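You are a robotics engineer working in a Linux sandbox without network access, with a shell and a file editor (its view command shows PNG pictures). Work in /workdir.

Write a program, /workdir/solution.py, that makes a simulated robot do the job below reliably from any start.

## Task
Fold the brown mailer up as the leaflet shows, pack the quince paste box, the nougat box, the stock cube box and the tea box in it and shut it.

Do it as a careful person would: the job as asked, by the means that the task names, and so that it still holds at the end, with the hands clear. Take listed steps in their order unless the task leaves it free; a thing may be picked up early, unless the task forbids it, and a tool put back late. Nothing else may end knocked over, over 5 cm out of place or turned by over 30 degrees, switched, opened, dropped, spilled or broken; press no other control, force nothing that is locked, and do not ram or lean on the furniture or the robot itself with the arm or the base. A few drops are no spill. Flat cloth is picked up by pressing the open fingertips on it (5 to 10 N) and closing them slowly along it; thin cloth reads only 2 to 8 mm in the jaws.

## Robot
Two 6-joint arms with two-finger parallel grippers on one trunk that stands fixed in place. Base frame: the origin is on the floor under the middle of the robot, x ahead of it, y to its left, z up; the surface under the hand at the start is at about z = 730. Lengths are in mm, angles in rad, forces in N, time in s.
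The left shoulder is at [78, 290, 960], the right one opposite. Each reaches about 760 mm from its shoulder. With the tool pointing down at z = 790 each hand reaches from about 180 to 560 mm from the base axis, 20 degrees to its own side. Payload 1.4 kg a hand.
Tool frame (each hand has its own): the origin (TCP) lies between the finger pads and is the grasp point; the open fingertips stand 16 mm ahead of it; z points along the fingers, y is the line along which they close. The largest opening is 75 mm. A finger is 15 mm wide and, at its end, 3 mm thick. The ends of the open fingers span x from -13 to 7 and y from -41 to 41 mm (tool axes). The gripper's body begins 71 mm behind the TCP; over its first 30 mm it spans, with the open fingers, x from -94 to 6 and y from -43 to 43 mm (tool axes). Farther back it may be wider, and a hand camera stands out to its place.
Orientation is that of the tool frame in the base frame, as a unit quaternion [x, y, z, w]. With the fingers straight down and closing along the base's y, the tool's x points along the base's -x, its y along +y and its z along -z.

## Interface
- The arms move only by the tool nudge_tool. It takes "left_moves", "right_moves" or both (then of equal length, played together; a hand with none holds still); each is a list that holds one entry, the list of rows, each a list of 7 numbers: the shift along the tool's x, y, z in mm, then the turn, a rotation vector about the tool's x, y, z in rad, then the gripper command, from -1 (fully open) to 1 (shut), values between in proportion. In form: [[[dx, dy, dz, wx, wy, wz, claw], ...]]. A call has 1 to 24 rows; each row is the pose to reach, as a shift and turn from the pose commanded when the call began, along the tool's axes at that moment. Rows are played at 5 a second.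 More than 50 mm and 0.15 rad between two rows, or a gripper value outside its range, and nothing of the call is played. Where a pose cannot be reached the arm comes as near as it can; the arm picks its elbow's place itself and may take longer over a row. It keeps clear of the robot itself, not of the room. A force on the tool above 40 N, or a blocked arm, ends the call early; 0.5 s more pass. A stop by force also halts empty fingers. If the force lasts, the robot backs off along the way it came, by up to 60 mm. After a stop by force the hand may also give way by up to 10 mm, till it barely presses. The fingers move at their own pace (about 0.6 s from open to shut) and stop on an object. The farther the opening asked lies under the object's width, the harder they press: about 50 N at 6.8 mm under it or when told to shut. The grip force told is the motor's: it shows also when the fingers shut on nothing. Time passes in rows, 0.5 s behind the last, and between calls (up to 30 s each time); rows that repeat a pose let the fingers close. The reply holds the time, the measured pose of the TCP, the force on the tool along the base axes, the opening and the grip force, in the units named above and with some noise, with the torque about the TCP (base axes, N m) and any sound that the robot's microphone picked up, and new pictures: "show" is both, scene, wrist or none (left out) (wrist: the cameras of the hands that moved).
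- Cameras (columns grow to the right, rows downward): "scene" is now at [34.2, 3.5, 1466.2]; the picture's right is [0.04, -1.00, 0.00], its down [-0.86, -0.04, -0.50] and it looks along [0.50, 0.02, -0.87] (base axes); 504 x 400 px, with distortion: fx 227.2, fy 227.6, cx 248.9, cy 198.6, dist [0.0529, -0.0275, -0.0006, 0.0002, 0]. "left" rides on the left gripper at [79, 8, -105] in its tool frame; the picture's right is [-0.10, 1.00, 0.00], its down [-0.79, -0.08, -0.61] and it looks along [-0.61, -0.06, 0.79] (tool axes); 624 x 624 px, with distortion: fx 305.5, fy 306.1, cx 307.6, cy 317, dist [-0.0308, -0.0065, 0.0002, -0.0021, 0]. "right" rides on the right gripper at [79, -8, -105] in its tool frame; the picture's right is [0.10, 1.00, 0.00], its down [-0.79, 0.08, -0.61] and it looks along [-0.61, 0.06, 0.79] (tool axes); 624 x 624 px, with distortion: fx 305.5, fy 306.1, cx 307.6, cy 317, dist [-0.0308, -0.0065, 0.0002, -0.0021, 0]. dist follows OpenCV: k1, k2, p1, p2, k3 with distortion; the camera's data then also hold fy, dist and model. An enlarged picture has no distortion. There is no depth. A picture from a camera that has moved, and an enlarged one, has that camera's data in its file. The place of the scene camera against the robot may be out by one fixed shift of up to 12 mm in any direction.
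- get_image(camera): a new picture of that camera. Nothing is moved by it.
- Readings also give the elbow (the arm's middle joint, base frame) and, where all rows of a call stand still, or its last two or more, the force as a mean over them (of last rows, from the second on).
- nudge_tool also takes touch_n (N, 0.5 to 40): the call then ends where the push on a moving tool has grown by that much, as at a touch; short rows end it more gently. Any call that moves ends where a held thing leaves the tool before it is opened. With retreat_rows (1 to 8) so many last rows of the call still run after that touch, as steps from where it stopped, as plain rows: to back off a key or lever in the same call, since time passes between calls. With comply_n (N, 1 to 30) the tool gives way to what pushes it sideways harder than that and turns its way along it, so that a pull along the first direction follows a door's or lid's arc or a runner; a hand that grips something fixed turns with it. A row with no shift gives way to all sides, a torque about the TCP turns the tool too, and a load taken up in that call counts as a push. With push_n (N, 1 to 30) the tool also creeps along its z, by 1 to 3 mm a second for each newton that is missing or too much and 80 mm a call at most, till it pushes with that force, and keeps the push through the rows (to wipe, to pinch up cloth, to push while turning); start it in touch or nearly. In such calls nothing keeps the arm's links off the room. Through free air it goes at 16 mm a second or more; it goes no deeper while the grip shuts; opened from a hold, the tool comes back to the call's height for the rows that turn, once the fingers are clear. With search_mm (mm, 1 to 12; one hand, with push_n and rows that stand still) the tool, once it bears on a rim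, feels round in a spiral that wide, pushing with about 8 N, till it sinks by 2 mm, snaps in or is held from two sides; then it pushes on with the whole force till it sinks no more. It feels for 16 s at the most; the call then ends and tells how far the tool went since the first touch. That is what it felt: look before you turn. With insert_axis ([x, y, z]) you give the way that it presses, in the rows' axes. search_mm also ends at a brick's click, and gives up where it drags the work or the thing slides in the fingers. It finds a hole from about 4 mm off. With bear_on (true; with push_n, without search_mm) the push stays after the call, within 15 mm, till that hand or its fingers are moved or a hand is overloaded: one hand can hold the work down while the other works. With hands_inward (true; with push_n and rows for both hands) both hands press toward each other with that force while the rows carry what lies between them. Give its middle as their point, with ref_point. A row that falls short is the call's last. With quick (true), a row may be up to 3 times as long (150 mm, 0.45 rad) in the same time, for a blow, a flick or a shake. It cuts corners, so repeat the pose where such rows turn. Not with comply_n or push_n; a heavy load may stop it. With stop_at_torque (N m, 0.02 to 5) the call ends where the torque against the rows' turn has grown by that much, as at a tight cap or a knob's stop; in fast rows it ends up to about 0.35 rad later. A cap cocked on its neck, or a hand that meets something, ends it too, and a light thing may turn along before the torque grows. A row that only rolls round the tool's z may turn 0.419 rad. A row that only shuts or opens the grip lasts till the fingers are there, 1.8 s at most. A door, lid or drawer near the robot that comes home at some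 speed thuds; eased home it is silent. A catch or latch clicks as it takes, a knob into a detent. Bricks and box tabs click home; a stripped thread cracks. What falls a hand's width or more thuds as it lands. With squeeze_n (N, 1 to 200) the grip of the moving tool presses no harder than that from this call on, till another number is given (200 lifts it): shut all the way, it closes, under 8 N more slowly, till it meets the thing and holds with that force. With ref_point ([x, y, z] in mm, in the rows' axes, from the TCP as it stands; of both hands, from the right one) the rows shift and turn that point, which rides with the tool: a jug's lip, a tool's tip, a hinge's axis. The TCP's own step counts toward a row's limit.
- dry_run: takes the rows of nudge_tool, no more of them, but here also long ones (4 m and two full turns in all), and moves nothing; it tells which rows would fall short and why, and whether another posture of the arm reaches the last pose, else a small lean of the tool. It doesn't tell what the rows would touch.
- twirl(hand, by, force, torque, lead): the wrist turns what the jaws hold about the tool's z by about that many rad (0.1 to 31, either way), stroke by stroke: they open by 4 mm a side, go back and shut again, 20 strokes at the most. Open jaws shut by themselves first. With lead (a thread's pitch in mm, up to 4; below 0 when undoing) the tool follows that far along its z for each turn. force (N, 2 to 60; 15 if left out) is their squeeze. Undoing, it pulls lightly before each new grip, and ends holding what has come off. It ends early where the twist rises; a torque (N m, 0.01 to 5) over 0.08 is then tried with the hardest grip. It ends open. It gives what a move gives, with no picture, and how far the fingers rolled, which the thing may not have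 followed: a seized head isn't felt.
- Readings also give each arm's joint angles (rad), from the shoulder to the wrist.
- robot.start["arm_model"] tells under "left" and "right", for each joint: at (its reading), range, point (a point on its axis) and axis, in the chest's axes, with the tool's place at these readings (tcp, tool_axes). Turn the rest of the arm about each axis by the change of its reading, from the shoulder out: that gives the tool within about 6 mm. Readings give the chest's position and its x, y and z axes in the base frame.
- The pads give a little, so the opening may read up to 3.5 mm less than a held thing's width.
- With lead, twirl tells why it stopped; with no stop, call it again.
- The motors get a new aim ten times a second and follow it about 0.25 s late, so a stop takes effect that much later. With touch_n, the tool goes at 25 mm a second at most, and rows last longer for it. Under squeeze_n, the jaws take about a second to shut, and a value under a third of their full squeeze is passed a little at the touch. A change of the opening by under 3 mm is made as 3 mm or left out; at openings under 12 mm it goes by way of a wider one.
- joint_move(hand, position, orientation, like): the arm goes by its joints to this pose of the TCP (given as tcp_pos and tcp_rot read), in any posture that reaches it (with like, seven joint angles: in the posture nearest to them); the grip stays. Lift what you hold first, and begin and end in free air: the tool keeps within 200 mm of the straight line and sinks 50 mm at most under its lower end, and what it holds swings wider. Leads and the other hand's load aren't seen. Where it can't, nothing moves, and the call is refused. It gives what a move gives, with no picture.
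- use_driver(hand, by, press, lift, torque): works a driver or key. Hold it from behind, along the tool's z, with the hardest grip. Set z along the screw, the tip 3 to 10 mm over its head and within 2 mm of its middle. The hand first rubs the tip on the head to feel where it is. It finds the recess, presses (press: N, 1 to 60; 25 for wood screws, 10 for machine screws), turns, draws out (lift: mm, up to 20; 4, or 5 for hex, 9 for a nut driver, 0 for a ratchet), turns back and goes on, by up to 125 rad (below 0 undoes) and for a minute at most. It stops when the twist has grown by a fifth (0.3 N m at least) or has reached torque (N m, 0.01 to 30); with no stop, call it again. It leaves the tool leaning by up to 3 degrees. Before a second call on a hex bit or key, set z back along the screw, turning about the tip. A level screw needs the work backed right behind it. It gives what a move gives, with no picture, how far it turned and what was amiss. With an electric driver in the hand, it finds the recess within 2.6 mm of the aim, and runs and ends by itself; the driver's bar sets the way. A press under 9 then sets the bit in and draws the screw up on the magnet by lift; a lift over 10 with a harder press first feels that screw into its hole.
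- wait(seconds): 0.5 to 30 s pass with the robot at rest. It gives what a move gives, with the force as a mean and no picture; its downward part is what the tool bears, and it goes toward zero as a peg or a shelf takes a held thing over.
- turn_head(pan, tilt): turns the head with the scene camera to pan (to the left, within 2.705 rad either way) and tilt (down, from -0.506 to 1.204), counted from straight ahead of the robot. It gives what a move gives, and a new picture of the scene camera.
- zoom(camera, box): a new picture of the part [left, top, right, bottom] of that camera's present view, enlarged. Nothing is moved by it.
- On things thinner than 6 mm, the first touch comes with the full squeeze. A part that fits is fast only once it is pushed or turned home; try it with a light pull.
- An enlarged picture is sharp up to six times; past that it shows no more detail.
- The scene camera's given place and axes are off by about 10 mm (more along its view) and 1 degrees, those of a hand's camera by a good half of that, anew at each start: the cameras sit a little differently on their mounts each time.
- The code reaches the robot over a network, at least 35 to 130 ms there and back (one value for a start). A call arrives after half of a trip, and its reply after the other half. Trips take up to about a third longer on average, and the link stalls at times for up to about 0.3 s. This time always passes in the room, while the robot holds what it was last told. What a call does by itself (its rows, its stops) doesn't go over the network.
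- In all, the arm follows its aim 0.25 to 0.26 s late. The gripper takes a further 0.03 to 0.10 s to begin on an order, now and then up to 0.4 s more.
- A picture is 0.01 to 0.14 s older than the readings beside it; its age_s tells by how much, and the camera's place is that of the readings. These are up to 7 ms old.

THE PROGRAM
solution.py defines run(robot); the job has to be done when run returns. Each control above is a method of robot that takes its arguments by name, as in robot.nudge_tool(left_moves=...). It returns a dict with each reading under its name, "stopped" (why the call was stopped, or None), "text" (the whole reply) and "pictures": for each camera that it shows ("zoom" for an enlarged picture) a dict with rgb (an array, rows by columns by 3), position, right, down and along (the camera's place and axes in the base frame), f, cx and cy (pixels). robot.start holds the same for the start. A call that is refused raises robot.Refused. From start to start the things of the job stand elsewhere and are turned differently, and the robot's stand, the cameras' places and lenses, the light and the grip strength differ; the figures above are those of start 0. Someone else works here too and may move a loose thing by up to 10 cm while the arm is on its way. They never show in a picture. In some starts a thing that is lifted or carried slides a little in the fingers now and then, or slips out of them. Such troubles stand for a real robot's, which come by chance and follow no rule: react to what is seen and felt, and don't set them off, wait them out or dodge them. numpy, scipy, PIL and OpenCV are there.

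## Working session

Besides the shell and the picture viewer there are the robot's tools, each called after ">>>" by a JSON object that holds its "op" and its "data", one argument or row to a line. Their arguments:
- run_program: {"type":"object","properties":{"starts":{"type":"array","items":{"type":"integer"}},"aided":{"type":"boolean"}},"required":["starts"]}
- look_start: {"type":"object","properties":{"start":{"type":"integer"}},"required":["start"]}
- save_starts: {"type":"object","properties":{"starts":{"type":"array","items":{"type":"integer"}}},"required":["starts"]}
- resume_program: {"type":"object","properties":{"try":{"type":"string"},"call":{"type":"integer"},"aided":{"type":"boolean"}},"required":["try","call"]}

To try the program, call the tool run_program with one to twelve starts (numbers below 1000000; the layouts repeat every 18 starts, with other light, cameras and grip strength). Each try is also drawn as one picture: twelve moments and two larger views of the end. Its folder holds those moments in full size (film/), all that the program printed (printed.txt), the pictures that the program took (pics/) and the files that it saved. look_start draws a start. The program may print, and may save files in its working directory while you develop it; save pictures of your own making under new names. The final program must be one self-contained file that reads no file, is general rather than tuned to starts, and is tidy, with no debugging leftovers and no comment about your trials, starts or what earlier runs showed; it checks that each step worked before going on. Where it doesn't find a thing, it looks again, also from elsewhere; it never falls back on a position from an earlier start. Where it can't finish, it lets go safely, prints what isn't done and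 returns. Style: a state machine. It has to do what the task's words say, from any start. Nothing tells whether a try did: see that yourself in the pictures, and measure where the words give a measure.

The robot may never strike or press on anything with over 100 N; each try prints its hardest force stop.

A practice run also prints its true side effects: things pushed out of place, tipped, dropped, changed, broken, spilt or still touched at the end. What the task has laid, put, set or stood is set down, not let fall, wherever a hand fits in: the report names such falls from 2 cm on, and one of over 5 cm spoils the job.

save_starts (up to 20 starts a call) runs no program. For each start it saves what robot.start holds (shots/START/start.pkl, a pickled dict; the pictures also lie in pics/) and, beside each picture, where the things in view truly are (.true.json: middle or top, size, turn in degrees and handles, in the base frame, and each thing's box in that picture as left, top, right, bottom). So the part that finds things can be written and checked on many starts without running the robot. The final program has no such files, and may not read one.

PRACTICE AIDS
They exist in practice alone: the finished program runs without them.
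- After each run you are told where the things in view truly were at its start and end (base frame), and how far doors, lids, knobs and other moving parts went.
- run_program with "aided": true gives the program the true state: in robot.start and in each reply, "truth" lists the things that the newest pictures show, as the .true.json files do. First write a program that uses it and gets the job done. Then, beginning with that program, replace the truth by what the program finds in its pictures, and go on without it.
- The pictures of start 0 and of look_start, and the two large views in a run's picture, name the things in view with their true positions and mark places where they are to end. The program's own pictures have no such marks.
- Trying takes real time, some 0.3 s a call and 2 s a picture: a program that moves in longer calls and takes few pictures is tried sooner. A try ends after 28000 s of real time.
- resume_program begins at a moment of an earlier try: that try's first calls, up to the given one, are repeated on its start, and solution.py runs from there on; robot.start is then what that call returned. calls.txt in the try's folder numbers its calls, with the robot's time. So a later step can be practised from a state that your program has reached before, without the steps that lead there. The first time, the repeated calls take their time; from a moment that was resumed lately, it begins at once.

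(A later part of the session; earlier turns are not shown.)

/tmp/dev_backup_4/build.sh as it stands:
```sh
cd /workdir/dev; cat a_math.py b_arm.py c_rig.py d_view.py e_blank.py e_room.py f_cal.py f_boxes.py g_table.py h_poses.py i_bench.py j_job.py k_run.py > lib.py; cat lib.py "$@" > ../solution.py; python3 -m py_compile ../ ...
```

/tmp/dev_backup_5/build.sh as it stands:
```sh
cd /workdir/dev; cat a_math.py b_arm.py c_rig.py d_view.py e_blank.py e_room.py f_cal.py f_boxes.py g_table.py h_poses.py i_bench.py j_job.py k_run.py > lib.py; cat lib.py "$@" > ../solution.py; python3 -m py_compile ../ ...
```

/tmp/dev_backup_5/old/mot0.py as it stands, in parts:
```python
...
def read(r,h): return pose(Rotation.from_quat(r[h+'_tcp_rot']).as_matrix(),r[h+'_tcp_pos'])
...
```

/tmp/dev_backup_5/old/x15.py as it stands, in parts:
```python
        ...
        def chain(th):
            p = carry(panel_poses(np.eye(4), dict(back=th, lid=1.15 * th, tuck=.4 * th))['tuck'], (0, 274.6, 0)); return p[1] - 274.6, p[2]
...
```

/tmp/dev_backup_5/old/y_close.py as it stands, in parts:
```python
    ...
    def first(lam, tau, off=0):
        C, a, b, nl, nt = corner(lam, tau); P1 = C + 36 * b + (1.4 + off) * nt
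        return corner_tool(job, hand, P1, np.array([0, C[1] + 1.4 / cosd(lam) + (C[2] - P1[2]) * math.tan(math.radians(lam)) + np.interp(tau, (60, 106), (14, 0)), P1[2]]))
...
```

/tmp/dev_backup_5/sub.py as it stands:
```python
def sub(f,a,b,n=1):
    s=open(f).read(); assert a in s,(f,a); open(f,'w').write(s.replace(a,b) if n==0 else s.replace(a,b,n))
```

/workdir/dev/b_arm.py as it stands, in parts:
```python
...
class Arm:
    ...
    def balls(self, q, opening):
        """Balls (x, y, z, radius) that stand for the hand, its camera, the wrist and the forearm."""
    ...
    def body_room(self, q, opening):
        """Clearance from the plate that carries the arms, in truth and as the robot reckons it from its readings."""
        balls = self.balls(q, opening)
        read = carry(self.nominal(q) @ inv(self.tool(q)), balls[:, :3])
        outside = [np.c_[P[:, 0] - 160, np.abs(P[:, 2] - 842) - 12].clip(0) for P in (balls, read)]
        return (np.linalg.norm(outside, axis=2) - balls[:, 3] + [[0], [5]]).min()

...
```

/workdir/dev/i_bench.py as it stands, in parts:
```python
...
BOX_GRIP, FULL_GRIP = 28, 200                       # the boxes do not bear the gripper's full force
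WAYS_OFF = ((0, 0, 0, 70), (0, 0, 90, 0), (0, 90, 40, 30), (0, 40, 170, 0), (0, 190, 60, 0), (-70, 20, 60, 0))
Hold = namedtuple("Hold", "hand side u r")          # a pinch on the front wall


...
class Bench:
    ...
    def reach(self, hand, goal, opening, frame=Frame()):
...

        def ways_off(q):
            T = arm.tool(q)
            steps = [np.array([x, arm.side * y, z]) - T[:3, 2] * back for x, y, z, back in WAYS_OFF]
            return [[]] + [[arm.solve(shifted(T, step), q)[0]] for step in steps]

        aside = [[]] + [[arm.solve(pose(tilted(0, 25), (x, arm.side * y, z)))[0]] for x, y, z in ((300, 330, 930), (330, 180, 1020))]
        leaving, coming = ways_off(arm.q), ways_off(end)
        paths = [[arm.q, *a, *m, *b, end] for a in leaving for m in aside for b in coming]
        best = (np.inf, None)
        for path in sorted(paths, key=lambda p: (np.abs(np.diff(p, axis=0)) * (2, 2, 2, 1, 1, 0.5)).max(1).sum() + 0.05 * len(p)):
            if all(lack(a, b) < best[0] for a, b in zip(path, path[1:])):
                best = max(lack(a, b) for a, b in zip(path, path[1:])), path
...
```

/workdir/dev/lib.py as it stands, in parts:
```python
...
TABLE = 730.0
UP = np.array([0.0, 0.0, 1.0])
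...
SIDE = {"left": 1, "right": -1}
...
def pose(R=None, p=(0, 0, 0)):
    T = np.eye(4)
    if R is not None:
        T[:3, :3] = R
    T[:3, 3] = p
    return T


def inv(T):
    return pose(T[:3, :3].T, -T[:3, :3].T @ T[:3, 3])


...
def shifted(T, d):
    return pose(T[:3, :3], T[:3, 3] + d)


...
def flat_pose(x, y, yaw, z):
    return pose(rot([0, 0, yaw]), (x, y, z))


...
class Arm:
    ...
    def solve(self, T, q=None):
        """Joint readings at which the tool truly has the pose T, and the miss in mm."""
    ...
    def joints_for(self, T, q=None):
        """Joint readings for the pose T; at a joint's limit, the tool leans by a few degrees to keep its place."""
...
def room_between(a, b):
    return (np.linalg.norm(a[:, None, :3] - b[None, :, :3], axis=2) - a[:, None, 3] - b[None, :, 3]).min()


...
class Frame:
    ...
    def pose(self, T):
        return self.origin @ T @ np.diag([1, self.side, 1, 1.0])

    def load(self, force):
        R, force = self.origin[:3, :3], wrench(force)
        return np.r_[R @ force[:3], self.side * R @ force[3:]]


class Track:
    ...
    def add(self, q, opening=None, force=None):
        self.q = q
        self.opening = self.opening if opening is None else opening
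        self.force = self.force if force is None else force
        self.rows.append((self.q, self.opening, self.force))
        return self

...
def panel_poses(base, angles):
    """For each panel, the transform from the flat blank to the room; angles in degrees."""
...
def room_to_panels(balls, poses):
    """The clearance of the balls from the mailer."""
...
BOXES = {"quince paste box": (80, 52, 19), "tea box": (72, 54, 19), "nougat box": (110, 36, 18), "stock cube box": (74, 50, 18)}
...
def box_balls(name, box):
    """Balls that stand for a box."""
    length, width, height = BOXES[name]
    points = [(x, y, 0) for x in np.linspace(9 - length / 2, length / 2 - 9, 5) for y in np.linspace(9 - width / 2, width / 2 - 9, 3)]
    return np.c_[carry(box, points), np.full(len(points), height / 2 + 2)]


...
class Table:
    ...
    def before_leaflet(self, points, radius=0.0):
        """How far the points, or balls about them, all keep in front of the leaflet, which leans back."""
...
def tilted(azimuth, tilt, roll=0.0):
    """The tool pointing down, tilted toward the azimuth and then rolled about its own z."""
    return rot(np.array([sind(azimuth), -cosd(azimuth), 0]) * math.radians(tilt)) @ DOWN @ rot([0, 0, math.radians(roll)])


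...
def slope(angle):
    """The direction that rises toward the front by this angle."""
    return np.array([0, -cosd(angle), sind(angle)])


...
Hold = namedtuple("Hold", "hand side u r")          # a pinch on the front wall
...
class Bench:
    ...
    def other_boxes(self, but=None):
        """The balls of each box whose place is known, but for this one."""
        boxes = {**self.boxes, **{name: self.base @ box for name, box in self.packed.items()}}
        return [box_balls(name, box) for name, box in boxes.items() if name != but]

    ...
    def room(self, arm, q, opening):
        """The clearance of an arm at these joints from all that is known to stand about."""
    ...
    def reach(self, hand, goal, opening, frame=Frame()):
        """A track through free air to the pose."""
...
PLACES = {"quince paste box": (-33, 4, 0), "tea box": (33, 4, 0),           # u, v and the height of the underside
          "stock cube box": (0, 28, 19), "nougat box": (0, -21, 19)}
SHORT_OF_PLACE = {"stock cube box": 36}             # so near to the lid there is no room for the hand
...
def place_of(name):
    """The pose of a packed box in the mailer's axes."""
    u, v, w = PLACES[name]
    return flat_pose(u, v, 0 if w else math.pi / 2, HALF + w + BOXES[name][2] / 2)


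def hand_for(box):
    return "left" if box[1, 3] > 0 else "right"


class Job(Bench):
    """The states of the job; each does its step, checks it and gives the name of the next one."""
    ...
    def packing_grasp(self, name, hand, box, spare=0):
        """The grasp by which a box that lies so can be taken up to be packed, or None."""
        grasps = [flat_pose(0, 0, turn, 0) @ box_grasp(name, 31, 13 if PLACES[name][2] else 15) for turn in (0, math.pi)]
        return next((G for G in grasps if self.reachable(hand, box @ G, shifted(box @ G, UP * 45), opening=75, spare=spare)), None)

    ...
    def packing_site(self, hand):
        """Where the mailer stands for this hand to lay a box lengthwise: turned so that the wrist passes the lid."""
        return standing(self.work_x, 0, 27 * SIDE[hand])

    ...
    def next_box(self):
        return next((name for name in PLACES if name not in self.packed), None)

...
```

View /tmp/m.png

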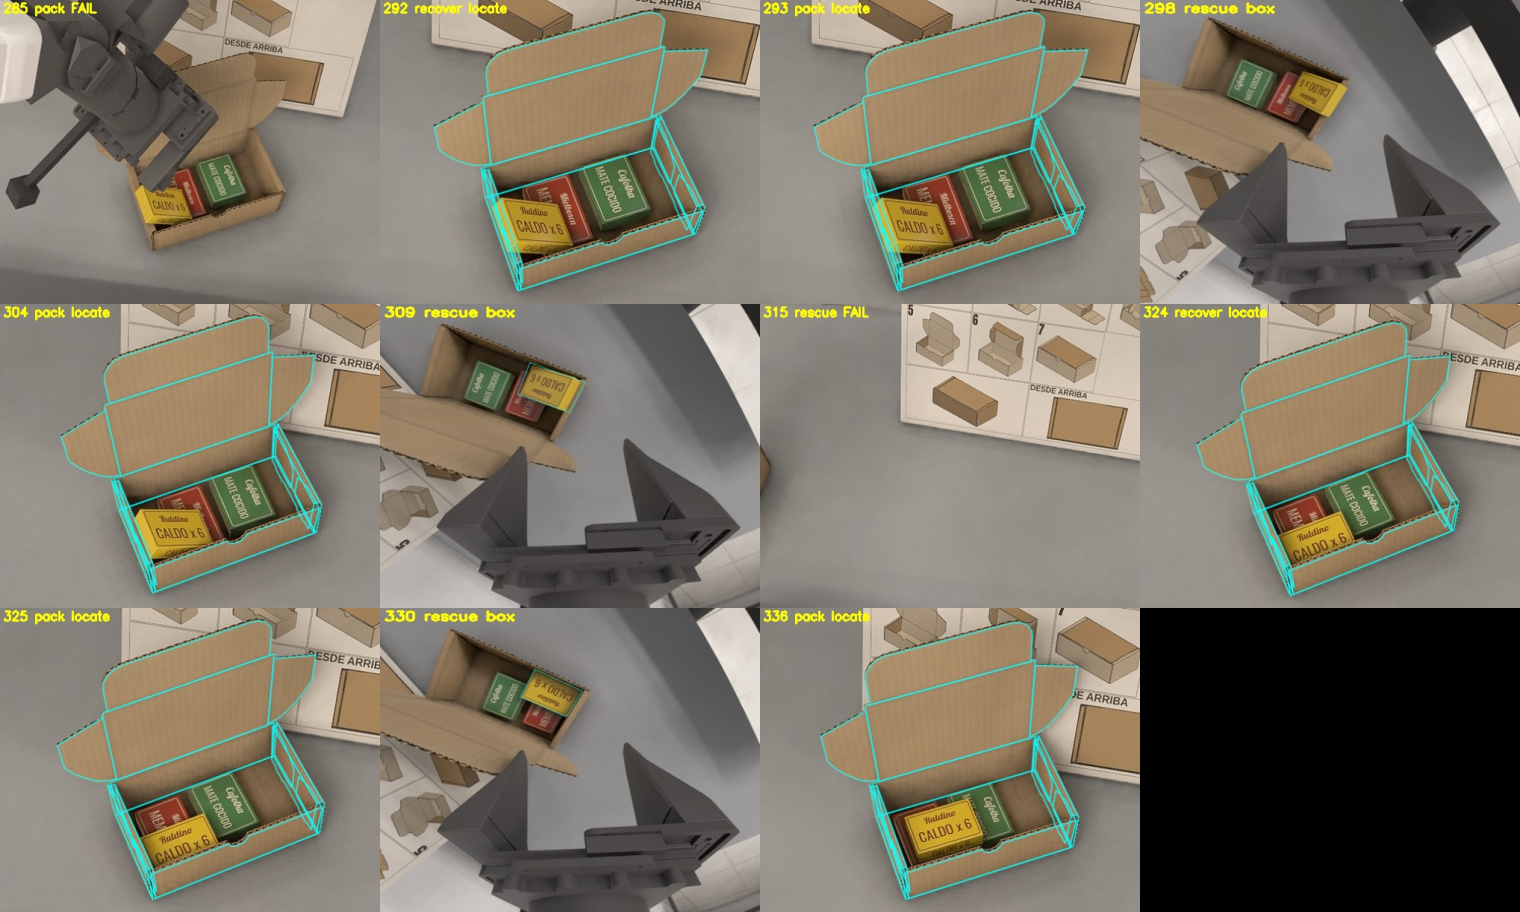

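```bash
cd /workdir/dev; cat dv.py; cat > paths.py <<'E'
import sys, glob, pickle, time
from lib import *
np.set_printoptions(precision=0, suppress=True, linewidth=200)
def restore(path):
    st = pickle.load(open(path, 'rb'))
    def mk(c, d): o = c.__new__(c); o.__dict__.update(d); return o
    job = Job.__new__(Job); rig = mk(Rig, st['rig']); rig.arms = {h: mk(Arm, d) for h, d in st['arms'].items()}
    job.__dict__.update(st['job']); job.rig = rig; job.table = mk(Table, job.table); job.hold = job.hold and Hold(*job.hold)
    return job
if __name__ == '__main__':
  for run in sys.argv[1:]:
    for d in sorted(glob.glob(f'/workdir/runs/{run}*')):
        out, done = [], set()
        for f in sorted(glob.glob(d + '/ck*_pack.pkl')):
            job = restore(f); name = job.next_box()
            if name is None or name not in job.boxes or name in done: continue
            done.add(name); box = job.boxes[name]; hand = hand_for(box); arm = job.rig.arms[hand]; w = PLACES[name][2]
            if w: job.base = job.packing_site(hand)
            grasp = job.packing_grasp(name, hand, box)
            arm.q = arm.joints_for(shifted(box @ grasp, UP * 35)); arm.opening = BOXES[name][1] - 7; arm.cargo = box_balls(name, inv(grasp)); del job.boxes[name]
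            tail, place = -SIDE[hand] * U if w else slope(0), shifted(place_of(name), (0, -SHORT_OF_PLACE.get(name, 0), 0))
            tool = min((place @ flat_pose(0, 0, turn, 0) @ grasp for turn in (0, math.pi)), key=lambda T: T[:3, 2] @ tail)
            t0 = time.time()
            try: t = job.reach(hand, shifted(job.base @ tool, UP * (72 - w)), arm.opening)
            except Trouble: out.append(f'{name[:4]} NONE'); continue
            P = np.array([(inv(job.base) @ arm.tool(r[0]) @ inv(grasp))[:3, 3] for r in t.rows]); rooms = [job.room(arm, r[0], arm.opening) for r in t.rows]
            tilt = max(math.degrees(math.acos(min(1, (arm.tool(r[0]) @ inv(grasp))[2, 2]))) for r in t.rows)
            out.append(f'{name[:4]} {hand[0]} n={len(P):2d} top={P[:, 2].max() - 9:3.0f} room={min(rooms):2.0f} tilt={tilt:2.0f} {time.time() - t0:.1f}s')
        print(d[-12:], ' | '.join(out))
E
sh build.sh; python3 paths.py 170_ 151_
```

```text
"""offline helpers"""
from lib import *
import pickle, glob, json, os
from PIL import Image
np.set_printoptions(precision=2, suppress=True, linewidth=190)
def rundir(r): return glob.glob(f'/workdir/runs/{r}*')[0]
def load(r, n):
    """job as at the last checkpoint at or before call n"""
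    f = [f for f in sorted(glob.glob(rundir(r) + '/ck*.pkl')) if int(f.split('/')[-1][2:6]) <= n][-1]
    st = pickle.load(open(f, 'rb'))
    def mk(c, d): o = c.__new__(c); o.__dict__.update(d); return o
    job = mk(Job, st['job']); job.rig = mk(Rig, st['rig']); job.rig.arms = {h: mk(Arm, d) for h, d in st['arms'].items()}
    job.table = job.table and mk(Table, job.table); job.hold = job.hold and Hold(*job.hold); return job
def show(ims, cols=3, w=480):
    S = [cv2.resize(np.asarray(i) if np.ndim(i) == 3 else np.dstack([(255 * np.asarray(i, float).clip(0, 1)).astype('u1')] * 3), (w, int(w * .8)), interpolation=cv2.INTER_AREA) for i in ims]; cols = min(cols, len(S)); S += [S[0] * 0] * (-len(S) % cols)
    Image.fromarray(np.vstack([np.hstack(S[i:i + cols]) for i in range(0, len(S), cols)])).save('/tmp/m.png')
def pic(r, name):
    f = rundir(r) + '/pics/' + name; j = json.load(open(f + '.json')); j['rgb'] = np.array(Image.open(f + '.png').convert('RGB')); return j
def view(r, n):
    d = pickle.load(open(rundir(r) + f'/v{n:04d}.pkl', 'rb')); return View(dict(d['lens'], rgb=cv2.imdecode(d['png'], 1)), d['camera'], d['balls'])
170_start210 quin l n=20 top=268 room= 6 tilt= 7 1.1s | tea  r n=14 top= 74 room= 4 tilt= 2 0.1s | stoc l n=26 top=266 room=14 tilt= 6 0.9s | noug r n=25 top=266 room=29 tilt= 6 0.8s
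170_start215 quin l n=18 top=268 room= 4 tilt= 7 0.9s | tea  r n=14 top= 74 room= 3 tilt= 1 0.1s | stoc l n=25 top=266 room=13 tilt= 8 1.2s | noug r n=24 top=266 room=28 tilt= 6 0.9s
170_start216 quin l n=20 top=268 room= 6 tilt= 7 1.0s | tea  r n=15 top= 74 room= 5 tilt= 1 0.1s | stoc l n=24 top=266 room=14 tilt= 6 0.9s | noug r n=25 top=266 room=29 tilt= 6 0.9s
170_start217 quin l n=20 top=268 room= 3 tilt= 7 0.9s | tea  r n=14 top= 74 room= 2 tilt= 1 0.1s | stoc l n=24 top=266 room=12 tilt= 7 0.9s | noug r n=25 top=266 room=27 tilt= 6 0.8s
170_start218 quin l n=20 top=268 room= 4 tilt= 7 1.0s | tea  r n=13 top=134 room= 2 tilt= 1 0.1s | stoc l n=24 top=266 room=13 tilt= 6 0.9s | noug r n=24 top=266 room=27 tilt= 7 0.9s
170_start219 quin l n=20 top=268 room= 4 tilt= 7 1.1s | tea  r n=14 top= 74 room= 3 tilt= 1 0.1s | stoc l n=24 top=266 room=13 tilt= 6 1.0s | noug r n=24 top=266 room=28 tilt= 6 0.9s
151_start200 quin l n=20 top=268 room= 3 tilt= 7 1.0s | tea  r n=13 top=134 room= 2 tilt= 1 0.1s | stoc l n=24 top=266 room=12 tilt= 6 0.9s | noug r n=24 top=266 room=27 tilt= 7 0.9s
151_start201 quin l n=20 top=268 room= 5 tilt= 7 1.0s | tea  r n=14 top= 74 room= 4 tilt= 1 0.1s | stoc l n=24 top=266 room=14 tilt= 6 1.0s | noug r n=25 top=266 room=29 tilt= 6 0.7s
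151_start202 quin l n=19 top=268 room= 6 tilt= 7 0.9s | tea  r n=14 top=134 room= 4 tilt= 1 0.1s | stoc l n=23 top=266 room=14 tilt= 7 0.9s | noug r n=24 top=266 room=29 tilt= 7 0.9s
151_start203 quin l n=20 top=268 room= 5 tilt= 7 1.0s | tea  r n=13 top= 74 room= 3 tilt= 1 0.1s | stoc l n=24 top=266 room=13 tilt= 6 0.9s | noug r n=27 top=266 room=28 tilt= 6 1.0s
151_start204 quin l n=20 top=268 room= 4 tilt= 7 1.1s | tea  r n=14 top= 74 room= 3 tilt= 1 0.1s | stoc l n=24 top=266 room=13 tilt= 6 0.9s | noug r n=25 top=266 room=28 tilt= 6 0.8s
151_start205 quin l n=20 top=268 room= 5 tilt= 7 1.0s | tea  r n=15 top= 74 room= 4 tilt= 2 0.1s | stoc l n=25 top=266 room=13 tilt= 6 0.8s | noug r n=25 top=266 room=28 tilt= 6 0.9s
151_start206 quin l n=20 top=268 room= 5 tilt= 7 1.0s | tea  r n=13 top= 74 room= 4 tilt= 1 0.1s | stoc l n=24 top=266 room=14 tilt= 6 0.9s | noug r n=26 top=266 room=29 tilt= 6 1.0s
151_start207 quin l n=20 top=268 room= 4 tilt= 7 1.0s | tea  r n=14 top= 74 room= 3 tilt= 1 0.1s | stoc l n=24 top=266 room=13 tilt= 6 0.9s | noug r n=26 top=266 room=27 tilt= 6 0.9s
151_start208 quin l n=20 top=268 room= 4 tilt= 7 0.9s | tea  r n=15 top= 74 room= 3 tilt= 2 0.1s | stoc l n=24 top=266 room=13 tilt= 6 0.8s | noug r n=25 top=266 room=28 tilt= 6 0.8s
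```

```bash
cd /workdir/dev; cat > /tmp/e.py <<'E'
from sub import sub
sub('i_bench.py', '''WAYS_OFF = ((0, 0, 0, 70), (0, 0, 90, 0), (0, 90, 40, 30), (0, 40, 170, 0), (0, 190, 60, 0), (-70, 20, 60, 0))
''', '''WAYS_OFF = ((0, 0, 0, 70), (0, 0, 90, 0), (0, 90, 40, 30), (0, 40, 170, 0), (0, 190, 60, 0), (-70, 20, 60, 0))
LOW_WAYS_OFF = ((-60, 170, 20, 0), (-100, 170, 20, 0), (-70, 80, 25, 0), (-50, 10, 25, 0))      # tried first with a box in hand
''')
sub('i_bench.py', '''        def ways_off(q):
            T = arm.tool(q)
            steps = [np.array([x, arm.side * y, z]) - T[:3, 2] * back for x, y, z, back in WAYS_OFF]
            return [[]] + [[arm.solve(shifted(T, step), q)[0]] for step in steps]

        aside = [[]] + [[arm.solve(pose(tilted(0, 25), (x, arm.side * y, z)))[0]] for x, y, z in ((300, 330, 930), (330, 180, 1020))]
        leaving, coming = ways_off(arm.q), ways_off(end)
        paths = [[arm.q, *a, *m, *b, end] for a in leaving for m in aside for b in coming]
        best = (np.inf, None)
        for path in sorted(paths, key=lambda p: (np.abs(np.diff(p, axis=0)) * (2, 2, 2, 1, 1, 0.5)).max(1).sum() + 0.05 * len(p)):
''', '''        def ways_off(q, ways):
            T = arm.tool(q)
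            steps = [np.array([x, arm.side * y, z]) - T[:3, 2] * back for x, y, z, back in ways]
            return [[]] + [[arm.solve(shifted(T, step), q)[0]] for step in steps]

        def paths(ways, asides=()):
            """The ways by a step off the start, a place aside and a step off the end, or fewer; the shortest first."""
            middles = [[]] + [[arm.solve(pose(tilted(0, 25), (x, arm.side * y, z)))[0]] for x, y, z in asides]
            parts = itertools.product(ways_off(arm.q, ways), middles, ways_off(end, ways))
            return sorted(([arm.q, *a, *m, *b, end] for a, m, b in parts),
                          key=lambda p: (np.abs(np.diff(p, axis=0)) * (2, 2, 2, 1, 1, 0.5)).max(1).sum() + 0.05 * len(p))

        best = (np.inf, None)
        for path in (paths(LOW_WAYS_OFF) if len(arm.cargo) else []) + paths(WAYS_OFF, ASIDES):
''')
sub('i_bench.py', '''Hold = namedtuple''', '''ASIDES = ((300, 330, 930), (330, 180, 1020))
Hold = namedtuple''')
E
PYTHONPATH=. python3 /tmp/e.py; sh build.sh; python3 paths.py 170_ 151_start20[0-3] 149_
```

```text
170_start210 quin l n=20 top=268 room= 6 tilt= 7 1.3s | tea  r n=14 top= 74 room= 4 tilt= 2 0.1s | stoc l n=26 top=266 room=14 tilt= 6 1.7s | noug r n=25 top=266 room=29 tilt= 6 1.6s
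170_start215 quin l n=18 top=268 room= 4 tilt= 7 1.9s | tea  r n=14 top= 74 room= 3 tilt= 1 0.1s | stoc l n=25 top=266 room=13 tilt= 8 1.4s | noug r n=24 top=266 room=28 tilt= 6 1.7s
170_start216 quin l n=20 top=268 room= 6 tilt= 7 1.4s | tea  r n=15 top= 74 room= 5 tilt= 1 0.1s | stoc l n=24 top=266 room=14 tilt= 6 1.7s | noug r n=25 top=266 room=29 tilt= 6 1.7s
170_start217 quin l n=20 top=268 room= 3 tilt= 7 2.2s | tea  r n=14 top= 74 room= 2 tilt= 1 0.1s | stoc l n=24 top=266 room=12 tilt= 7 1.1s | noug r n=25 top=266 room=27 tilt= 6 1.7s
170_start218 quin l n=20 top=268 room= 4 tilt= 7 1.4s | tea  r n=15 top= 94 room= 2 tilt= 0 0.1s | stoc l n=24 top=266 room=13 tilt= 6 1.8s | noug r n=24 top=266 room=27 tilt= 7 1.1s
170_start219 quin l n=20 top=268 room= 4 tilt= 7 2.5s | tea  r n=14 top= 74 room= 3 tilt= 1 0.1s | stoc l n=24 top=266 room=13 tilt= 6 1.2s | noug r n=24 top=266 room=28 tilt= 6 1.8s
151_start200 quin l n=20 top=268 room= 3 tilt= 7 1.3s | tea  r n=15 top= 94 room= 2 tilt= 0 0.1s | stoc l n=24 top=266 room=12 tilt= 6 1.8s | noug r n=24 top=266 room=27 tilt= 7 1.1s
151_start201 quin l n=20 top=268 room= 5 tilt= 7 2.5s | tea  r n=14 top= 74 room= 4 tilt= 1 0.1s | stoc l n=24 top=266 room=14 tilt= 6 1.2s | noug r n=25 top=266 room=29 tilt= 6 1.6s
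151_start202 quin l n=19 top=268 room= 6 tilt= 7 2.2s | tea  r n=15 top= 95 room= 4 tilt= 0 0.1s | stoc l n=23 top=266 room=14 tilt= 7 1.2s | noug r n=24 top=266 room=29 tilt= 7 1.1s
151_start203 quin l n=20 top=268 room= 5 tilt= 7 1.3s | tea  r n=13 top= 74 room= 3 tilt= 1 0.1s | stoc l n=24 top=266 room=13 tilt= 6 1.8s | noug r n=27 top=266 room=28 tilt= 6 2.0s
149_start104 quin l n=20 top=268 room= 5 tilt= 7 1.4s | tea  r n=14 top= 74 room= 4 tilt= 1 0.1s | stoc l n=25 top=266 room=13 tilt= 6 1.8s | noug r n=24 top=266 room=28 tilt= 6 1.8s
/149_start80 quin l n=20 top=268 room= 4 tilt= 7 2.4s | tea  r n=13 top= 74 room= 3 tilt= 1 0.1s | stoc l n=24 top=266 room=13 tilt= 7 1.2s | noug r n=26 top=266 room=28 tilt= 6 2.0s
/149_start81 quin l n=20 top=268 room= 5 tilt= 7 1.4s | tea  r n=14 top= 74 room= 4 tilt= 1 0.1s | stoc l n=24 top=266 room=14 tilt= 6 1.9s | noug r n=26 top=266 room=29 tilt= 6 1.9s
/149_start82 quin l n=20 top=268 room= 4 tilt= 7 1.4s | tea  r n=15 top= 74 room= 3 tilt= 2 0.1s | stoc l n=25 top=266 room=13 tilt= 6 1.8s | noug r n=25 top=266 room=27 tilt= 6 1.7s
/149_start85 quin l n=20 top=268 room= 5 tilt= 7 1.6s | tea  r n=14 top= 94 room= 3 tilt= 0 0.1s | stoc l n=25 top=266 room=13 tilt= 6 1.8s | noug r n=27 top=266 room=28 tilt= 6 2.1s
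/149_start88 quin l n=20 top=268 room= 4 tilt= 7 1.9s | tea  r n=14 top= 94 room= 3 tilt= 0 0.1s | stoc l n=26 top=266 room=13 tilt= 6 1.7s | noug r n=27 top=266 room=28 tilt= 6 2.2s
```

```bash
cd /workdir/dev; cat > t.py <<'E'
from paths import *
d = '/workdir/runs/170_start215'
for f in sorted(glob.glob(d + '/ck*_pack.pkl'))[:4]:
    job = restore(f); name = job.next_box()
    if name.startswith('tea'): continue
    box = job.boxes[name]; hand = hand_for(box); arm = job.rig.arms[hand]; w = PLACES[name][2]
    if w: job.base = job.packing_site(hand)
    grasp = job.packing_grasp(name, hand, box)
    arm.q = arm.joints_for(shifted(box @ grasp, UP * 35)); arm.opening = BOXES[name][1] - 7; arm.cargo = box_balls(name, inv(grasp)); del job.boxes[name]
    tail, place = -SIDE[hand] * U if w else slope(0), shifted(place_of(name), (0, -SHORT_OF_PLACE.get(name, 0), 0))
    tool = min((place @ flat_pose(0, 0, turn, 0) @ grasp for turn in (0, math.pi)), key=lambda T: T[:3, 2] @ tail)
    G = shifted(job.base @ tool, UP * (72 - w)); end = arm.joints_for(G); mid = arm.solve(shifted(G, (-60, 170 * arm.side, 20)), end)
    print(name, arm.tool()[:3, 3], arm.tool()[:3, 2] * 100, G[:3, 3], G[:3, 2] * 100, 'miss', mid[1])
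    for q in np.r_[np.linspace(arm.q, mid[0], 5), np.linspace(mid[0], end, 6)[1:]]:
        b = arm.balls(q, arm.opening)
        print('  ', arm.tool(q)[:3, 3], np.array([arm.body_room(q, arm.opening), (b[:, 2] - b[:, 3]).min() - TABLE, job.table.before_leaflet(b, b[:, 3]), room_to_panels(b, panel_poses(job.base, job.angles)), min([room_between(b, x) + 10 for x in job.other_boxes()])]), np.degrees(q))
E
python3 t.py; grep -n "def body_room" -A16 b_arm.py | head -60
```

```text
quince paste box [390. 434. 786.] [ 51.  -0. -86.] [408.  26. 826.] [ 46.  23. -86.] miss 0.001836141024128586
   [390. 434. 786.] [ 93.  37. 292. 238.  55.] [-25.  22. 131.   2.  79. -18.]
   [393. 365. 799.] [ 99.  48. 251. 171. 123.] [-12.  18. 131.   7.  88.  -0.]
   [385. 302. 814.] [ 97.  61. 232. 108. 183.] [  1.  14. 132.  13.  98.  17.]
   [369. 245. 829.] [ 87.  77. 238.  59. 236.] [ 14.   9. 133.  18. 107.  35.]
   [348. 196. 846.] [ 70.  95. 261.  40. 285.] [ 26.   5. 133.  23. 116.  53.]
   [368. 165. 847.] [ 89.  98. 240.   9. 315.] [ 30.  12. 125.  27. 117.  56.]
   [384. 132. 846.] [104.  97. 220.  -8. 348.] [ 33.  18. 117.  30. 118.  60.]
   [396.  97. 842.] [114.  94. 205. -17. 381.] [ 37.  24. 108.  34. 119.  64.]
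   [404.  61. 835.] [120.  88. 192.  -9. 416.] [ 41.  31. 100.  38. 120.  68.]
   [408.  26. 826.] [122.  79. 184.   4. 401.] [ 44.  37.  92.  41. 121.  72.]
stock cube box [348. 524. 787.] [ 51.  -0. -86.] [415.   2. 827.] [ 23. -46. -86.] miss 0.0004559128159275685
   [348. 524. 787.] [ 50.  37. 391. 327. 432.] [-42.  24. 125.  10.  72. -34.]
   [388. 436. 804.] [ 97.  54. 301. 230. 344.] [-27.  20. 126.  13.  71. -35.]
   [402. 343. 820.] [125.  69. 242. 134. 248.] [-12.  16. 128.  16.  71. -36.]
   [390. 253. 834.] [135.  83. 224.  59. 166.] [  2.  12. 129.  19.  70. -36.]
   [355. 172. 847.] [130.  96. 262.  16. 124.] [ 17.   8. 131.  22.  70. -37.]
   [374. 143. 847.] [149.  96. 240.  -1. 103.] [ 21.  13. 124.  22.  71. -33.]
   [390. 112. 844.] [164.  95. 222. -14.  86.] [ 25.  18. 118.  22.  73. -29.]
   [403.  77. 840.] [175.  92. 205. -10.  78.] [ 30.  23. 112.  21.  75. -25.]
   [411.  40. 834.] [182.  86. 195.  -1.  73.] [ 34.  28. 106.  21.  76. -22.]
   [415.   2. 827.] [185.  79. 185.  13.  66.] [ 38.  34.  99.  21.  78. -18.]
nougat box [ 481. -435.  787.] [ 51.   0. -86.] [403.   4. 827.] [ 23.  46. -86.] miss 0.0005447124197732741
   [ 481. -435.  787.] [184.  39. 221. 242. 346.] [-20.  35. 108.  10.  79. -15.]
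   [ 469. -353.  808.] [179.  59. 150. 165. 276.] [-10.  28. 114.  13.  76. -21.]
   [ 439. -278.  825.] [166.  75. 138.  86. 192.] [ -0.  20. 120.  15.  74. -26.]
   [ 397. -215.  838.] [148.  87. 185.  16. 128.] [  9.  13. 126.  18.  71. -32.]
   [ 343. -166.  847.] [124.  95. 254.  32. 111.] [ 19.   6. 133.  21.  68. -37.]
   [ 363. -137.  847.] [143.  96. 237.  16.  91.] [ 23.  11. 126.  21.  69. -33.]
   [ 379. -105.  845.] [158.  95. 221.   6.  71.] [ 27.  17. 120.  21.  71. -30.]
   [391. -71. 841.] [170.  92. 211.   5.  62.] [ 31.  22. 113.  20.  73. -26.]
   [400. -34. 835.] [177.  87. 204.  14.  56.] [ 35.  28. 107.  20.  75. -22.]
   [403.   4. 827.] [179.  79. 199.  28.  52.] [ 39.  33. 100.  20.  76. -18.]
151:    def body_room(self, q, opening):
152-        """Clearance from the plate that carries the arms, in truth and as the robot reckons it from its readings."""
153-        balls = self.balls(q, opening)
154-        read = carry(self.nominal(q) @ inv(self.tool(q)), balls[:, :3])
155-        outside = [np.c_[P[:, 0] - 160, np.abs(P[:, 2] - 842) - 12].clip(0) for P in (balls, read)]
156-        return (np.linalg.norm(outside, axis=2) - balls[:, 3] + [[0], [5]]).min()
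157-
158-    def drift(self):
159-        """How far the wrist lies from where it is read, in a working posture."""
160-        q = self.solve(pose(DOWN, (380, 100 * self.side, 800)))[0]
161-        return carry(self.tool(q), WRIST) - carry(self.nominal(q), WRIST)
162-
163-    def read_joints(self, reply):
164-        """The joints in a reply, refined by the more finely given poses of the tool and its camera."""
165-        q = np.array(reply[self.hand + "_joint angles"])[JOINTS]
166-        T = self.nominal(q)
167-        T[:3, 3] = reply[self.hand + "_tcp_pos"]
```

```bash
cd /workdir/dev; cat > /tmp/e.py <<'E'
from sub import sub
sub('i_bench.py', '''LOW_WAYS_OFF = ((-60, 170, 20, 0), (-100, 170, 20, 0), (-70, 80, 25, 0), (-50, 10, 25, 0))      # tried first with a box in hand
''', '''LOW_WAYS = (((-70, 190, 15, 0), (-95, 150, 20, 0)), ((-55, 10, 22, 0), (-75, 30, 22, 0)))      # with a box: in front of the lid
''')
sub('i_bench.py', '''        def paths(ways, asides=()):
            """The ways by a step off the start, a place aside and a step off the end, or fewer; the shortest first."""
            middles = [[]] + [[arm.solve(pose(tilted(0, 25), (x, arm.side * y, z)))[0]] for x, y, z in asides]
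            parts = itertools.product(ways_off(arm.q, ways), middles, ways_off(end, ways))
            return sorted(([arm.q, *a, *m, *b, end] for a, m, b in parts),
                          key=lambda p: (np.abs(np.diff(p, axis=0)) * (2, 2, 2, 1, 1, 0.5)).max(1).sum() + 0.05 * len(p))

        best = (np.inf, None)
        for path in (paths(LOW_WAYS_OFF) if len(arm.cargo) else []) + paths(WAYS_OFF, ASIDES):
''', '''        def paths(*stages):
            """The ways through one or none of the postures of each stage, the shortest first."""
            return sorted(([arm.q, *itertools.chain(*stops), end] for stops in itertools.product(*stages)),
                          key=lambda p: (np.abs(np.diff(p, axis=0)) * (2, 2, 2, 1, 1, 0.5)).max(1).sum() + 0.05 * len(p))

        aside = [[]] + [[arm.solve(pose(tilted(0, 25), (x, arm.side * y, z)))[0]] for x, y, z in ASIDES]
        low = paths(*[ways_off(end, ways) for ways in LOW_WAYS]) if len(arm.cargo) else []
        best = (np.inf, None)
        for path in low + paths(ways_off(arm.q, WAYS_OFF), aside, ways_off(end, WAYS_OFF)):
''')
E
PYTHONPATH=. python3 /tmp/e.py; sh build.sh; python3 paths.py 170_ 151_start20[0-3] 149_
```

```text
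170_start210 quin l n=14 top=101 room= 6 tilt= 9 0.4s | tea  r n=14 top= 74 room= 4 tilt= 2 0.1s | stoc l n=26 top=266 room=14 tilt= 6 1.1s | noug r n=25 top=266 room=29 tilt= 6 0.9s
170_start215 quin l n=15 top=101 room= 4 tilt= 7 0.4s | tea  r n=14 top= 74 room= 3 tilt= 1 0.1s | stoc l n=19 top= 98 room=13 tilt= 0 0.4s | noug r n=24 top=266 room=28 tilt= 6 1.0s
170_start216 quin l n=15 top=101 room= 6 tilt= 9 0.4s | tea  r n=15 top= 74 room= 5 tilt= 1 0.1s | stoc l n=24 top=266 room=14 tilt= 6 1.0s | noug r n=25 top=266 room=29 tilt= 6 1.0s
170_start217 quin l n=17 top=101 room= 3 tilt= 7 0.4s | tea  r n=14 top= 74 room= 2 tilt= 1 0.1s | stoc l n=17 top= 98 room=12 tilt= 0 0.3s | noug r n=25 top=266 room=27 tilt= 6 1.0s
170_start218 quin l n=15 top=101 room= 4 tilt= 9 0.4s | tea  r n=15 top= 91 room= 2 tilt= 1 0.1s | stoc l n=24 top=266 room=13 tilt= 6 1.0s | noug r n=18 top= 96 room=27 tilt= 1 0.2s
170_start219 quin l n=17 top=101 room= 4 tilt= 9 0.4s | tea  r n=14 top= 74 room= 3 tilt= 1 0.1s | stoc l n=25 top= 99 room=13 tilt= 4 0.4s | noug r n=24 top=266 room=28 tilt= 6 1.0s
151_start200 quin l n=15 top=101 room= 3 tilt= 8 0.4s | tea  r n=15 top= 91 room= 2 tilt= 1 0.1s | stoc l n=24 top=266 room=12 tilt= 6 1.1s | noug r n=18 top= 96 room=27 tilt= 1 0.2s
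151_start201 quin l n=17 top=101 room= 5 tilt= 9 0.5s | tea  r n=14 top= 74 room= 4 tilt= 1 0.1s | stoc l n=24 top= 99 room=14 tilt= 3 0.4s | noug r n=25 top=266 room=29 tilt= 6 0.9s
151_start202 quin l n=17 top=100 room= 6 tilt= 6 0.4s | tea  r n=16 top= 91 room= 4 tilt= 1 0.1s | stoc l n=17 top= 98 room=14 tilt= 0 0.3s | noug r n=18 top= 96 room=26 tilt= 1 0.2s
151_start203 quin l n=15 top=101 room= 5 tilt= 8 0.5s | tea  r n=13 top= 74 room= 3 tilt= 1 0.1s | stoc l n=24 top=266 room=13 tilt= 6 1.1s | noug r n=27 top=266 room=28 tilt= 6 1.3s
149_start104 quin l n=16 top=101 room= 5 tilt= 9 0.5s | tea  r n=14 top= 74 room= 4 tilt= 1 0.1s | stoc l n=25 top=266 room=13 tilt= 6 1.1s | noug r n=24 top=266 room=28 tilt= 6 1.0s
/149_start80 quin l n=17 top=101 room= 4 tilt= 7 0.4s | tea  r n=13 top= 74 room= 3 tilt= 1 0.1s | stoc l n=17 top= 98 room=13 tilt= 0 0.4s | noug r n=26 top=266 room=28 tilt= 6 1.3s
/149_start81 quin l n=15 top=100 room= 5 tilt= 8 0.4s | tea  r n=14 top= 74 room= 4 tilt= 1 0.1s | stoc l n=24 top=266 room=14 tilt= 6 1.1s | noug r n=26 top=266 room=29 tilt= 6 1.1s
/149_start82 quin l n=15 top=101 room= 4 tilt= 8 0.4s | tea  r n=15 top= 74 room= 3 tilt= 2 0.1s | stoc l n=25 top=266 room=13 tilt= 6 1.1s | noug r n=25 top=266 room=27 tilt= 6 0.9s
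/149_start85 quin l n=15 top=101 room= 5 tilt= 8 0.4s | tea  r n=15 top= 91 room= 3 tilt= 1 0.1s | stoc l n=25 top=266 room=13 tilt= 6 1.1s | noug r n=27 top=266 room=28 tilt= 6 1.4s
/149_start88 quin l n=15 top=101 room= 4 tilt= 7 0.4s | tea  r n=14 top= 91 room= 3 tilt= 1 0.1s | stoc l n=26 top=266 room=13 tilt= 6 1.1s | noug r n=27 top=266 room=28 tilt= 6 1.5s
```

```bash
cd /workdir/dev; python3 - <<'E'
s = open('t.py').read()
s = s.replace('170_start215', '170_start216').replace("name.startswith('tea')", "name[:3] in 'tea qui'")
s = s.replace("mid = arm.solve(shifted(G, (-60, 170 * arm.side, 20)), end)", "mid = arm.solve(shifted(G, (-95, 150 * arm.side, 20)), end); m2 = arm.solve(shifted(G, (-55, 10 * arm.side, 22)), end)[0]")
s = s.replace("np.linspace(mid[0], end, 6)[1:]", "np.linspace(mid[0], m2, 4)[1:], np.linspace(m2, end, 3)[1:]").replace("np.linspace(arm.q, mid[0], 5)", "np.linspace(arm.q, mid[0], 8)[2:]")
open('t.py', 'w').write(s)
E
python3 t.py
```

```text
stock cube box [465. 434. 787.] [ 51.  -0. -86.] [415.   2. 827.] [ 23. -46. -86.] miss 0.000912973101567126
   [452. 333. 812.] [164.  62. 308. 137. 247.] [ -8.  22. 122.   6.  80. -25.]
   [435. 287. 822.] [156.  72. 311.  87. 199.] [ -1.  17. 125.   8.  79. -27.]
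   [413. 246. 830.] [146.  80. 327.  47. 159.] [  5.  13. 128.   9.  77. -29.]
   [385. 209. 837.] [134.  87. 356.  18. 132.] [ 12.   8. 132.  11.  76. -31.]
   [354. 177. 843.] [119.  92. 391.  16. 124.] [ 19.   4. 135.  13.  75. -33.]
   [320. 152. 847.] [104.  95. 430.  50. 123.] [ 25.  -0. 139.  14.  74. -35.]
   [340. 110. 851.] [125. 101. 411.  36.  99.] [ 31.   7. 130.  14.  76. -30.]
   [354.  63. 852.] [138. 102. 397.  42.  89.] [ 37.  14. 121.  14.  79. -25.]
   [360.  12. 849.] [143. 100. 390.  41.  87.] [ 43.  21. 113.  14.  82. -19.]
   [388.   6. 839.] [167.  91. 360.  34.  77.] [ 41.  27. 107.  15.  81. -21.]
   [415.   2. 827.] [193.  79. 328.  14.  66.] [ 39.  32. 101.  16.  80. -23.]
nougat box [ 476. -439.  787.] [ 51.  -0. -86.] [403.   4. 827.] [ 23.  46. -86.] miss 0.00099700355414307
   [ 459. -330.  813.] [171.  64. 276. 142. 255.] [ -7.  23. 119.   7.  77. -23.]
   [ 439. -282.  824.] [160.  74. 285.  90. 199.] [  0.  18. 123.   8.  76. -25.]
   [ 413. -238.  832.] [147.  82. 311.  46. 152.] [  7.  13. 127.  10.  75. -27.]
   [ 382. -201.  839.] [130.  88. 350.  -1. 119.] [ 14.   9. 131.  11.  73. -29.]
   [ 346. -170.  844.] [112.  92. 392.  20. 110.] [ 21.   4. 135.  13.  72. -30.]
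   [ 308. -146.  847.] [ 93.  95. 438.  45. 110.] [ 28.  -1. 139.  14.  71. -32.]
   [ 329. -104.  852.] [114. 101. 420.  42.  93.] [ 33.   6. 130.  14.  74. -27.]
   [342. -57. 852.] [127. 102. 407.  43.  86.] [ 39.  14. 121.  14.  76. -22.]
   [348.  -6. 849.] [132. 100. 401.  41.  92.] [ 44.  21. 112.  15.  79. -17.]
   [376.   0. 839.] [156.  90. 370.  32.  73.] [ 42.  27. 106.  15.  78. -19.]
   [403.   4. 827.] [181.  79. 339.  29.  52.] [ 40.  33. 100.  16.  77. -21.]
```

```bash
cd /workdir/dev; sed -i 's/^LOW_WAYS = .*/LOW_WAYS = (((-70, 190, 15, 0), (-95, 150, 20, 0), (-90, 230, 15, 0)), ((-55, 10, 22, 0), (-75, 30, 22, 0)))      # before the lid/' i_bench.py; sh build.sh; python3 paths.py 170_ 151_ 149_ | cut -c1-200; grep -n "range\|limits" b_arm.py | head
```

```text
170_start210 quin l n=14 top=101 room= 6 tilt= 9 0.5s | tea  r n=14 top= 74 room= 4 tilt= 2 0.1s | stoc l n=26 top=266 room=14 tilt= 6 1.2s | noug r n=20 top= 97 room=28 tilt= 2 0.3s
170_start215 quin l n=16 top= 98 room= 4 tilt= 4 0.4s | tea  r n=14 top= 74 room= 3 tilt= 1 0.1s | stoc l n=19 top= 98 room=13 tilt= 0 0.5s | noug r n=19 top= 97 room=26 tilt= 1 0.3s
170_start216 quin l n=15 top=101 room= 6 tilt= 9 0.5s | tea  r n=15 top= 74 room= 5 tilt= 1 0.1s | stoc l n=24 top=266 room=14 tilt= 6 1.1s | noug r n=20 top= 98 room=28 tilt= 1 0.3s
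170_start217 quin l n=17 top= 99 room= 3 tilt= 4 0.4s | tea  r n=14 top= 74 room= 2 tilt= 1 0.1s | stoc l n=17 top= 98 room=12 tilt= 0 0.4s | noug r n=20 top= 98 room=26 tilt= 2 0.3s
170_start218 quin l n=15 top= 99 room= 4 tilt= 6 0.5s | tea  r n=15 top= 91 room= 2 tilt= 1 0.1s | stoc l n=24 top=266 room=13 tilt= 6 1.2s | noug r n=18 top= 96 room=27 tilt= 1 0.3s
170_start219 quin l n=17 top=101 room= 4 tilt= 9 0.6s | tea  r n=14 top= 74 room= 3 tilt= 1 0.1s | stoc l n=25 top= 99 room=13 tilt= 4 0.5s | noug r n=20 top= 97 room=28 tilt= 1 0.3s
151_start200 quin l n=15 top= 99 room= 3 tilt= 5 0.5s | tea  r n=15 top= 91 room= 2 tilt= 1 0.1s | stoc l n=24 top=266 room=12 tilt= 6 1.2s | noug r n=18 top= 96 room=27 tilt= 1 0.3s
151_start201 quin l n=17 top=101 room= 5 tilt= 9 0.6s | tea  r n=14 top= 74 room= 4 tilt= 1 0.1s | stoc l n=24 top= 99 room=14 tilt= 3 0.5s | noug r n=20 top= 96 room=28 tilt= 1 0.3s
151_start202 quin l n=17 top=100 room= 6 tilt= 6 0.5s | tea  r n=16 top= 91 room= 4 tilt= 1 0.1s | stoc l n=17 top= 98 room=14 tilt= 0 0.4s | noug r n=20 top= 97 room=27 tilt= 2 0.3s
151_start203 quin l n=15 top= 99 room= 5 tilt= 5 0.4s | tea  r n=13 top= 74 room= 3 tilt= 1 0.1s | stoc l n=24 top=266 room=13 tilt= 6 1.2s | noug r n=20 top= 97 room=27 tilt= 2 0.4s
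151_start204 quin l n=15 top=100 room= 4 tilt= 6 0.5s | tea  r n=14 top= 74 room= 3 tilt= 1 0.1s | stoc l n=24 top=266 room=13 tilt= 6 1.2s | noug r n=20 top= 96 room=27 tilt= 2 0.3s
151_start205 quin l n=16 top= 99 room= 5 tilt= 5 0.5s | tea  r n=15 top= 74 room= 4 tilt= 2 0.1s | stoc l n=25 top=266 room=13 tilt= 6 1.2s | noug r n=20 top= 97 room=27 tilt= 1 0.3s
151_start206 quin l n=14 top=101 room= 5 tilt= 9 0.6s | tea  r n=13 top= 74 room= 4 tilt= 1 0.1s | stoc l n=24 top=266 room=14 tilt= 6 1.2s | noug r n=20 top= 97 room=28 tilt= 2 0.4s
151_start207 quin l n=15 top= 98 room= 4 tilt= 5 0.5s | tea  r n=14 top= 74 room= 3 tilt= 1 0.1s | stoc l n=24 top=266 room=13 tilt= 6 1.2s | noug r n=20 top= 98 room=26 tilt= 2 0.4s
151_start208 quin l n=15 top= 99 room= 4 tilt= 5 0.5s | tea  r n=15 top= 74 room= 3 tilt= 2 0.1s | stoc l n=24 top=266 room=13 tilt= 6 1.1s | noug r n=20 top= 98 room=26 tilt= 1 0.3s
149_start104 quin l n=17 top=100 room= 5 tilt= 5 0.4s | tea  r n=14 top= 74 room= 4 tilt= 1 0.1s | stoc l n=25 top=266 room=13 tilt= 6 1.2s | noug r n=20 top= 98 room=28 tilt= 1 0.3s
/149_start80 quin l n=17 top=101 room= 4 tilt= 7 0.6s | tea  r n=13 top= 74 room= 3 tilt= 1 0.1s | stoc l n=17 top= 98 room=13 tilt= 0 0.5s | noug r n=20 top= 97 room=27 tilt= 2 0.4s
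/149_start81 quin l n=15 top= 99 room= 5 tilt= 5 0.5s | tea  r n=14 top= 74 room= 4 tilt= 1 0.1s | stoc l n=24 top=266 room=14 tilt= 6 1.3s | noug r n=20 top= 98 room=27 tilt= 2 0.4s
/149_start82 quin l n=15 top=101 room= 4 tilt= 8 0.6s | tea  r n=15 top= 74 room= 3 tilt= 2 0.1s | stoc l n=25 top=266 room=13 tilt= 6 1.3s | noug r n=20 top= 98 room=26 tilt= 2 0.4s
/149_start85 quin l n=15 top=101 room= 5 tilt= 8 0.6s | tea  r n=15 top= 91 room= 3 tilt= 1 0.1s | stoc l n=25 top=266 room=13 tilt= 6 1.2s | noug r n=20 top= 97 room=27 tilt= 2 0.4s
/149_start88 quin l n=16 top= 98 room= 4 tilt= 4 0.5s | tea  r n=14 top= 91 room= 3 tilt= 1 0.1s | stoc l n=26 top=266 room=13 tilt= 6 1.2s | noug r n=20 top= 97 room=27 tilt= 2 0.4s
32:        self.low, self.high = np.array(model["range"])[JOINTS].T
98:        for _ in range(steps):
131:            limits = self.low + 0.04 - self.offset.clip(max=0), self.high - 0.04 - self.offset.clip(min=0)
132:            q = least_squares(misses, q.clip(*limits), bounds=limits, max_nfev=30).x
```

```bash
cd /workdir/dev; sed -i 's/(-95, 150 \* arm.side, 20)/(-90, 230 * arm.side, 15)/; s/name\[:3\] in .tea qui./name[:3] in "tea qui nou"/; s/np.linspace(mid\[0\], m2, 4)/np.linspace(mid[0], m2, 8)/; s/mid\[0\], 8)\[2:\]/mid[0], 4)[2:]/' t.py; python3 t.py
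```

```text
stock cube box [465. 434. 787.] [ 51.  -0. -86.] [415.   2. 827.] [ 23. -46. -86.] miss 9.712660810400692e-05
   [385. 285. 832.] [129.  81. 361.  83. 195.] [ -2.   9. 132.  15.  72. -43.]
   [325. 232. 842.] [107.  90. 424.  72. 176.] [  7.  -2. 141.  21.  67. -54.]
   [339. 209. 845.] [122.  93. 411.  46. 154.] [ 12.   1. 137.  20.  69. -49.]
   [351. 182. 847.] [135.  96. 400.  22. 133.] [ 17.   4. 133.  19.  71. -44.]
   [360. 153. 849.] [144.  98. 391.  16. 113.] [ 22.   8. 129.  18.  73. -39.]
   [366. 121. 850.] [150.  99. 385.   9.  97.] [ 27.  11. 125.  17.  75. -34.]
   [368.  86. 850.] [152. 100. 383.  19.  88.] [ 32.  14. 121.  16.  77. -29.]
   [366.  50. 850.] [150. 101. 384.  36.  87.] [ 37.  18. 117.  15.  79. -24.]
   [360.  12. 849.] [143. 100. 390.  41.  87.] [ 43.  21. 113.  14.  82. -19.]
   [388.   6. 839.] [167.  91. 360.  34.  77.] [ 41.  27. 107.  15.  81. -21.]
   [415.   2. 827.] [193.  79. 328.  14.  66.] [ 39.  32. 101.  16.  80. -23.]
```

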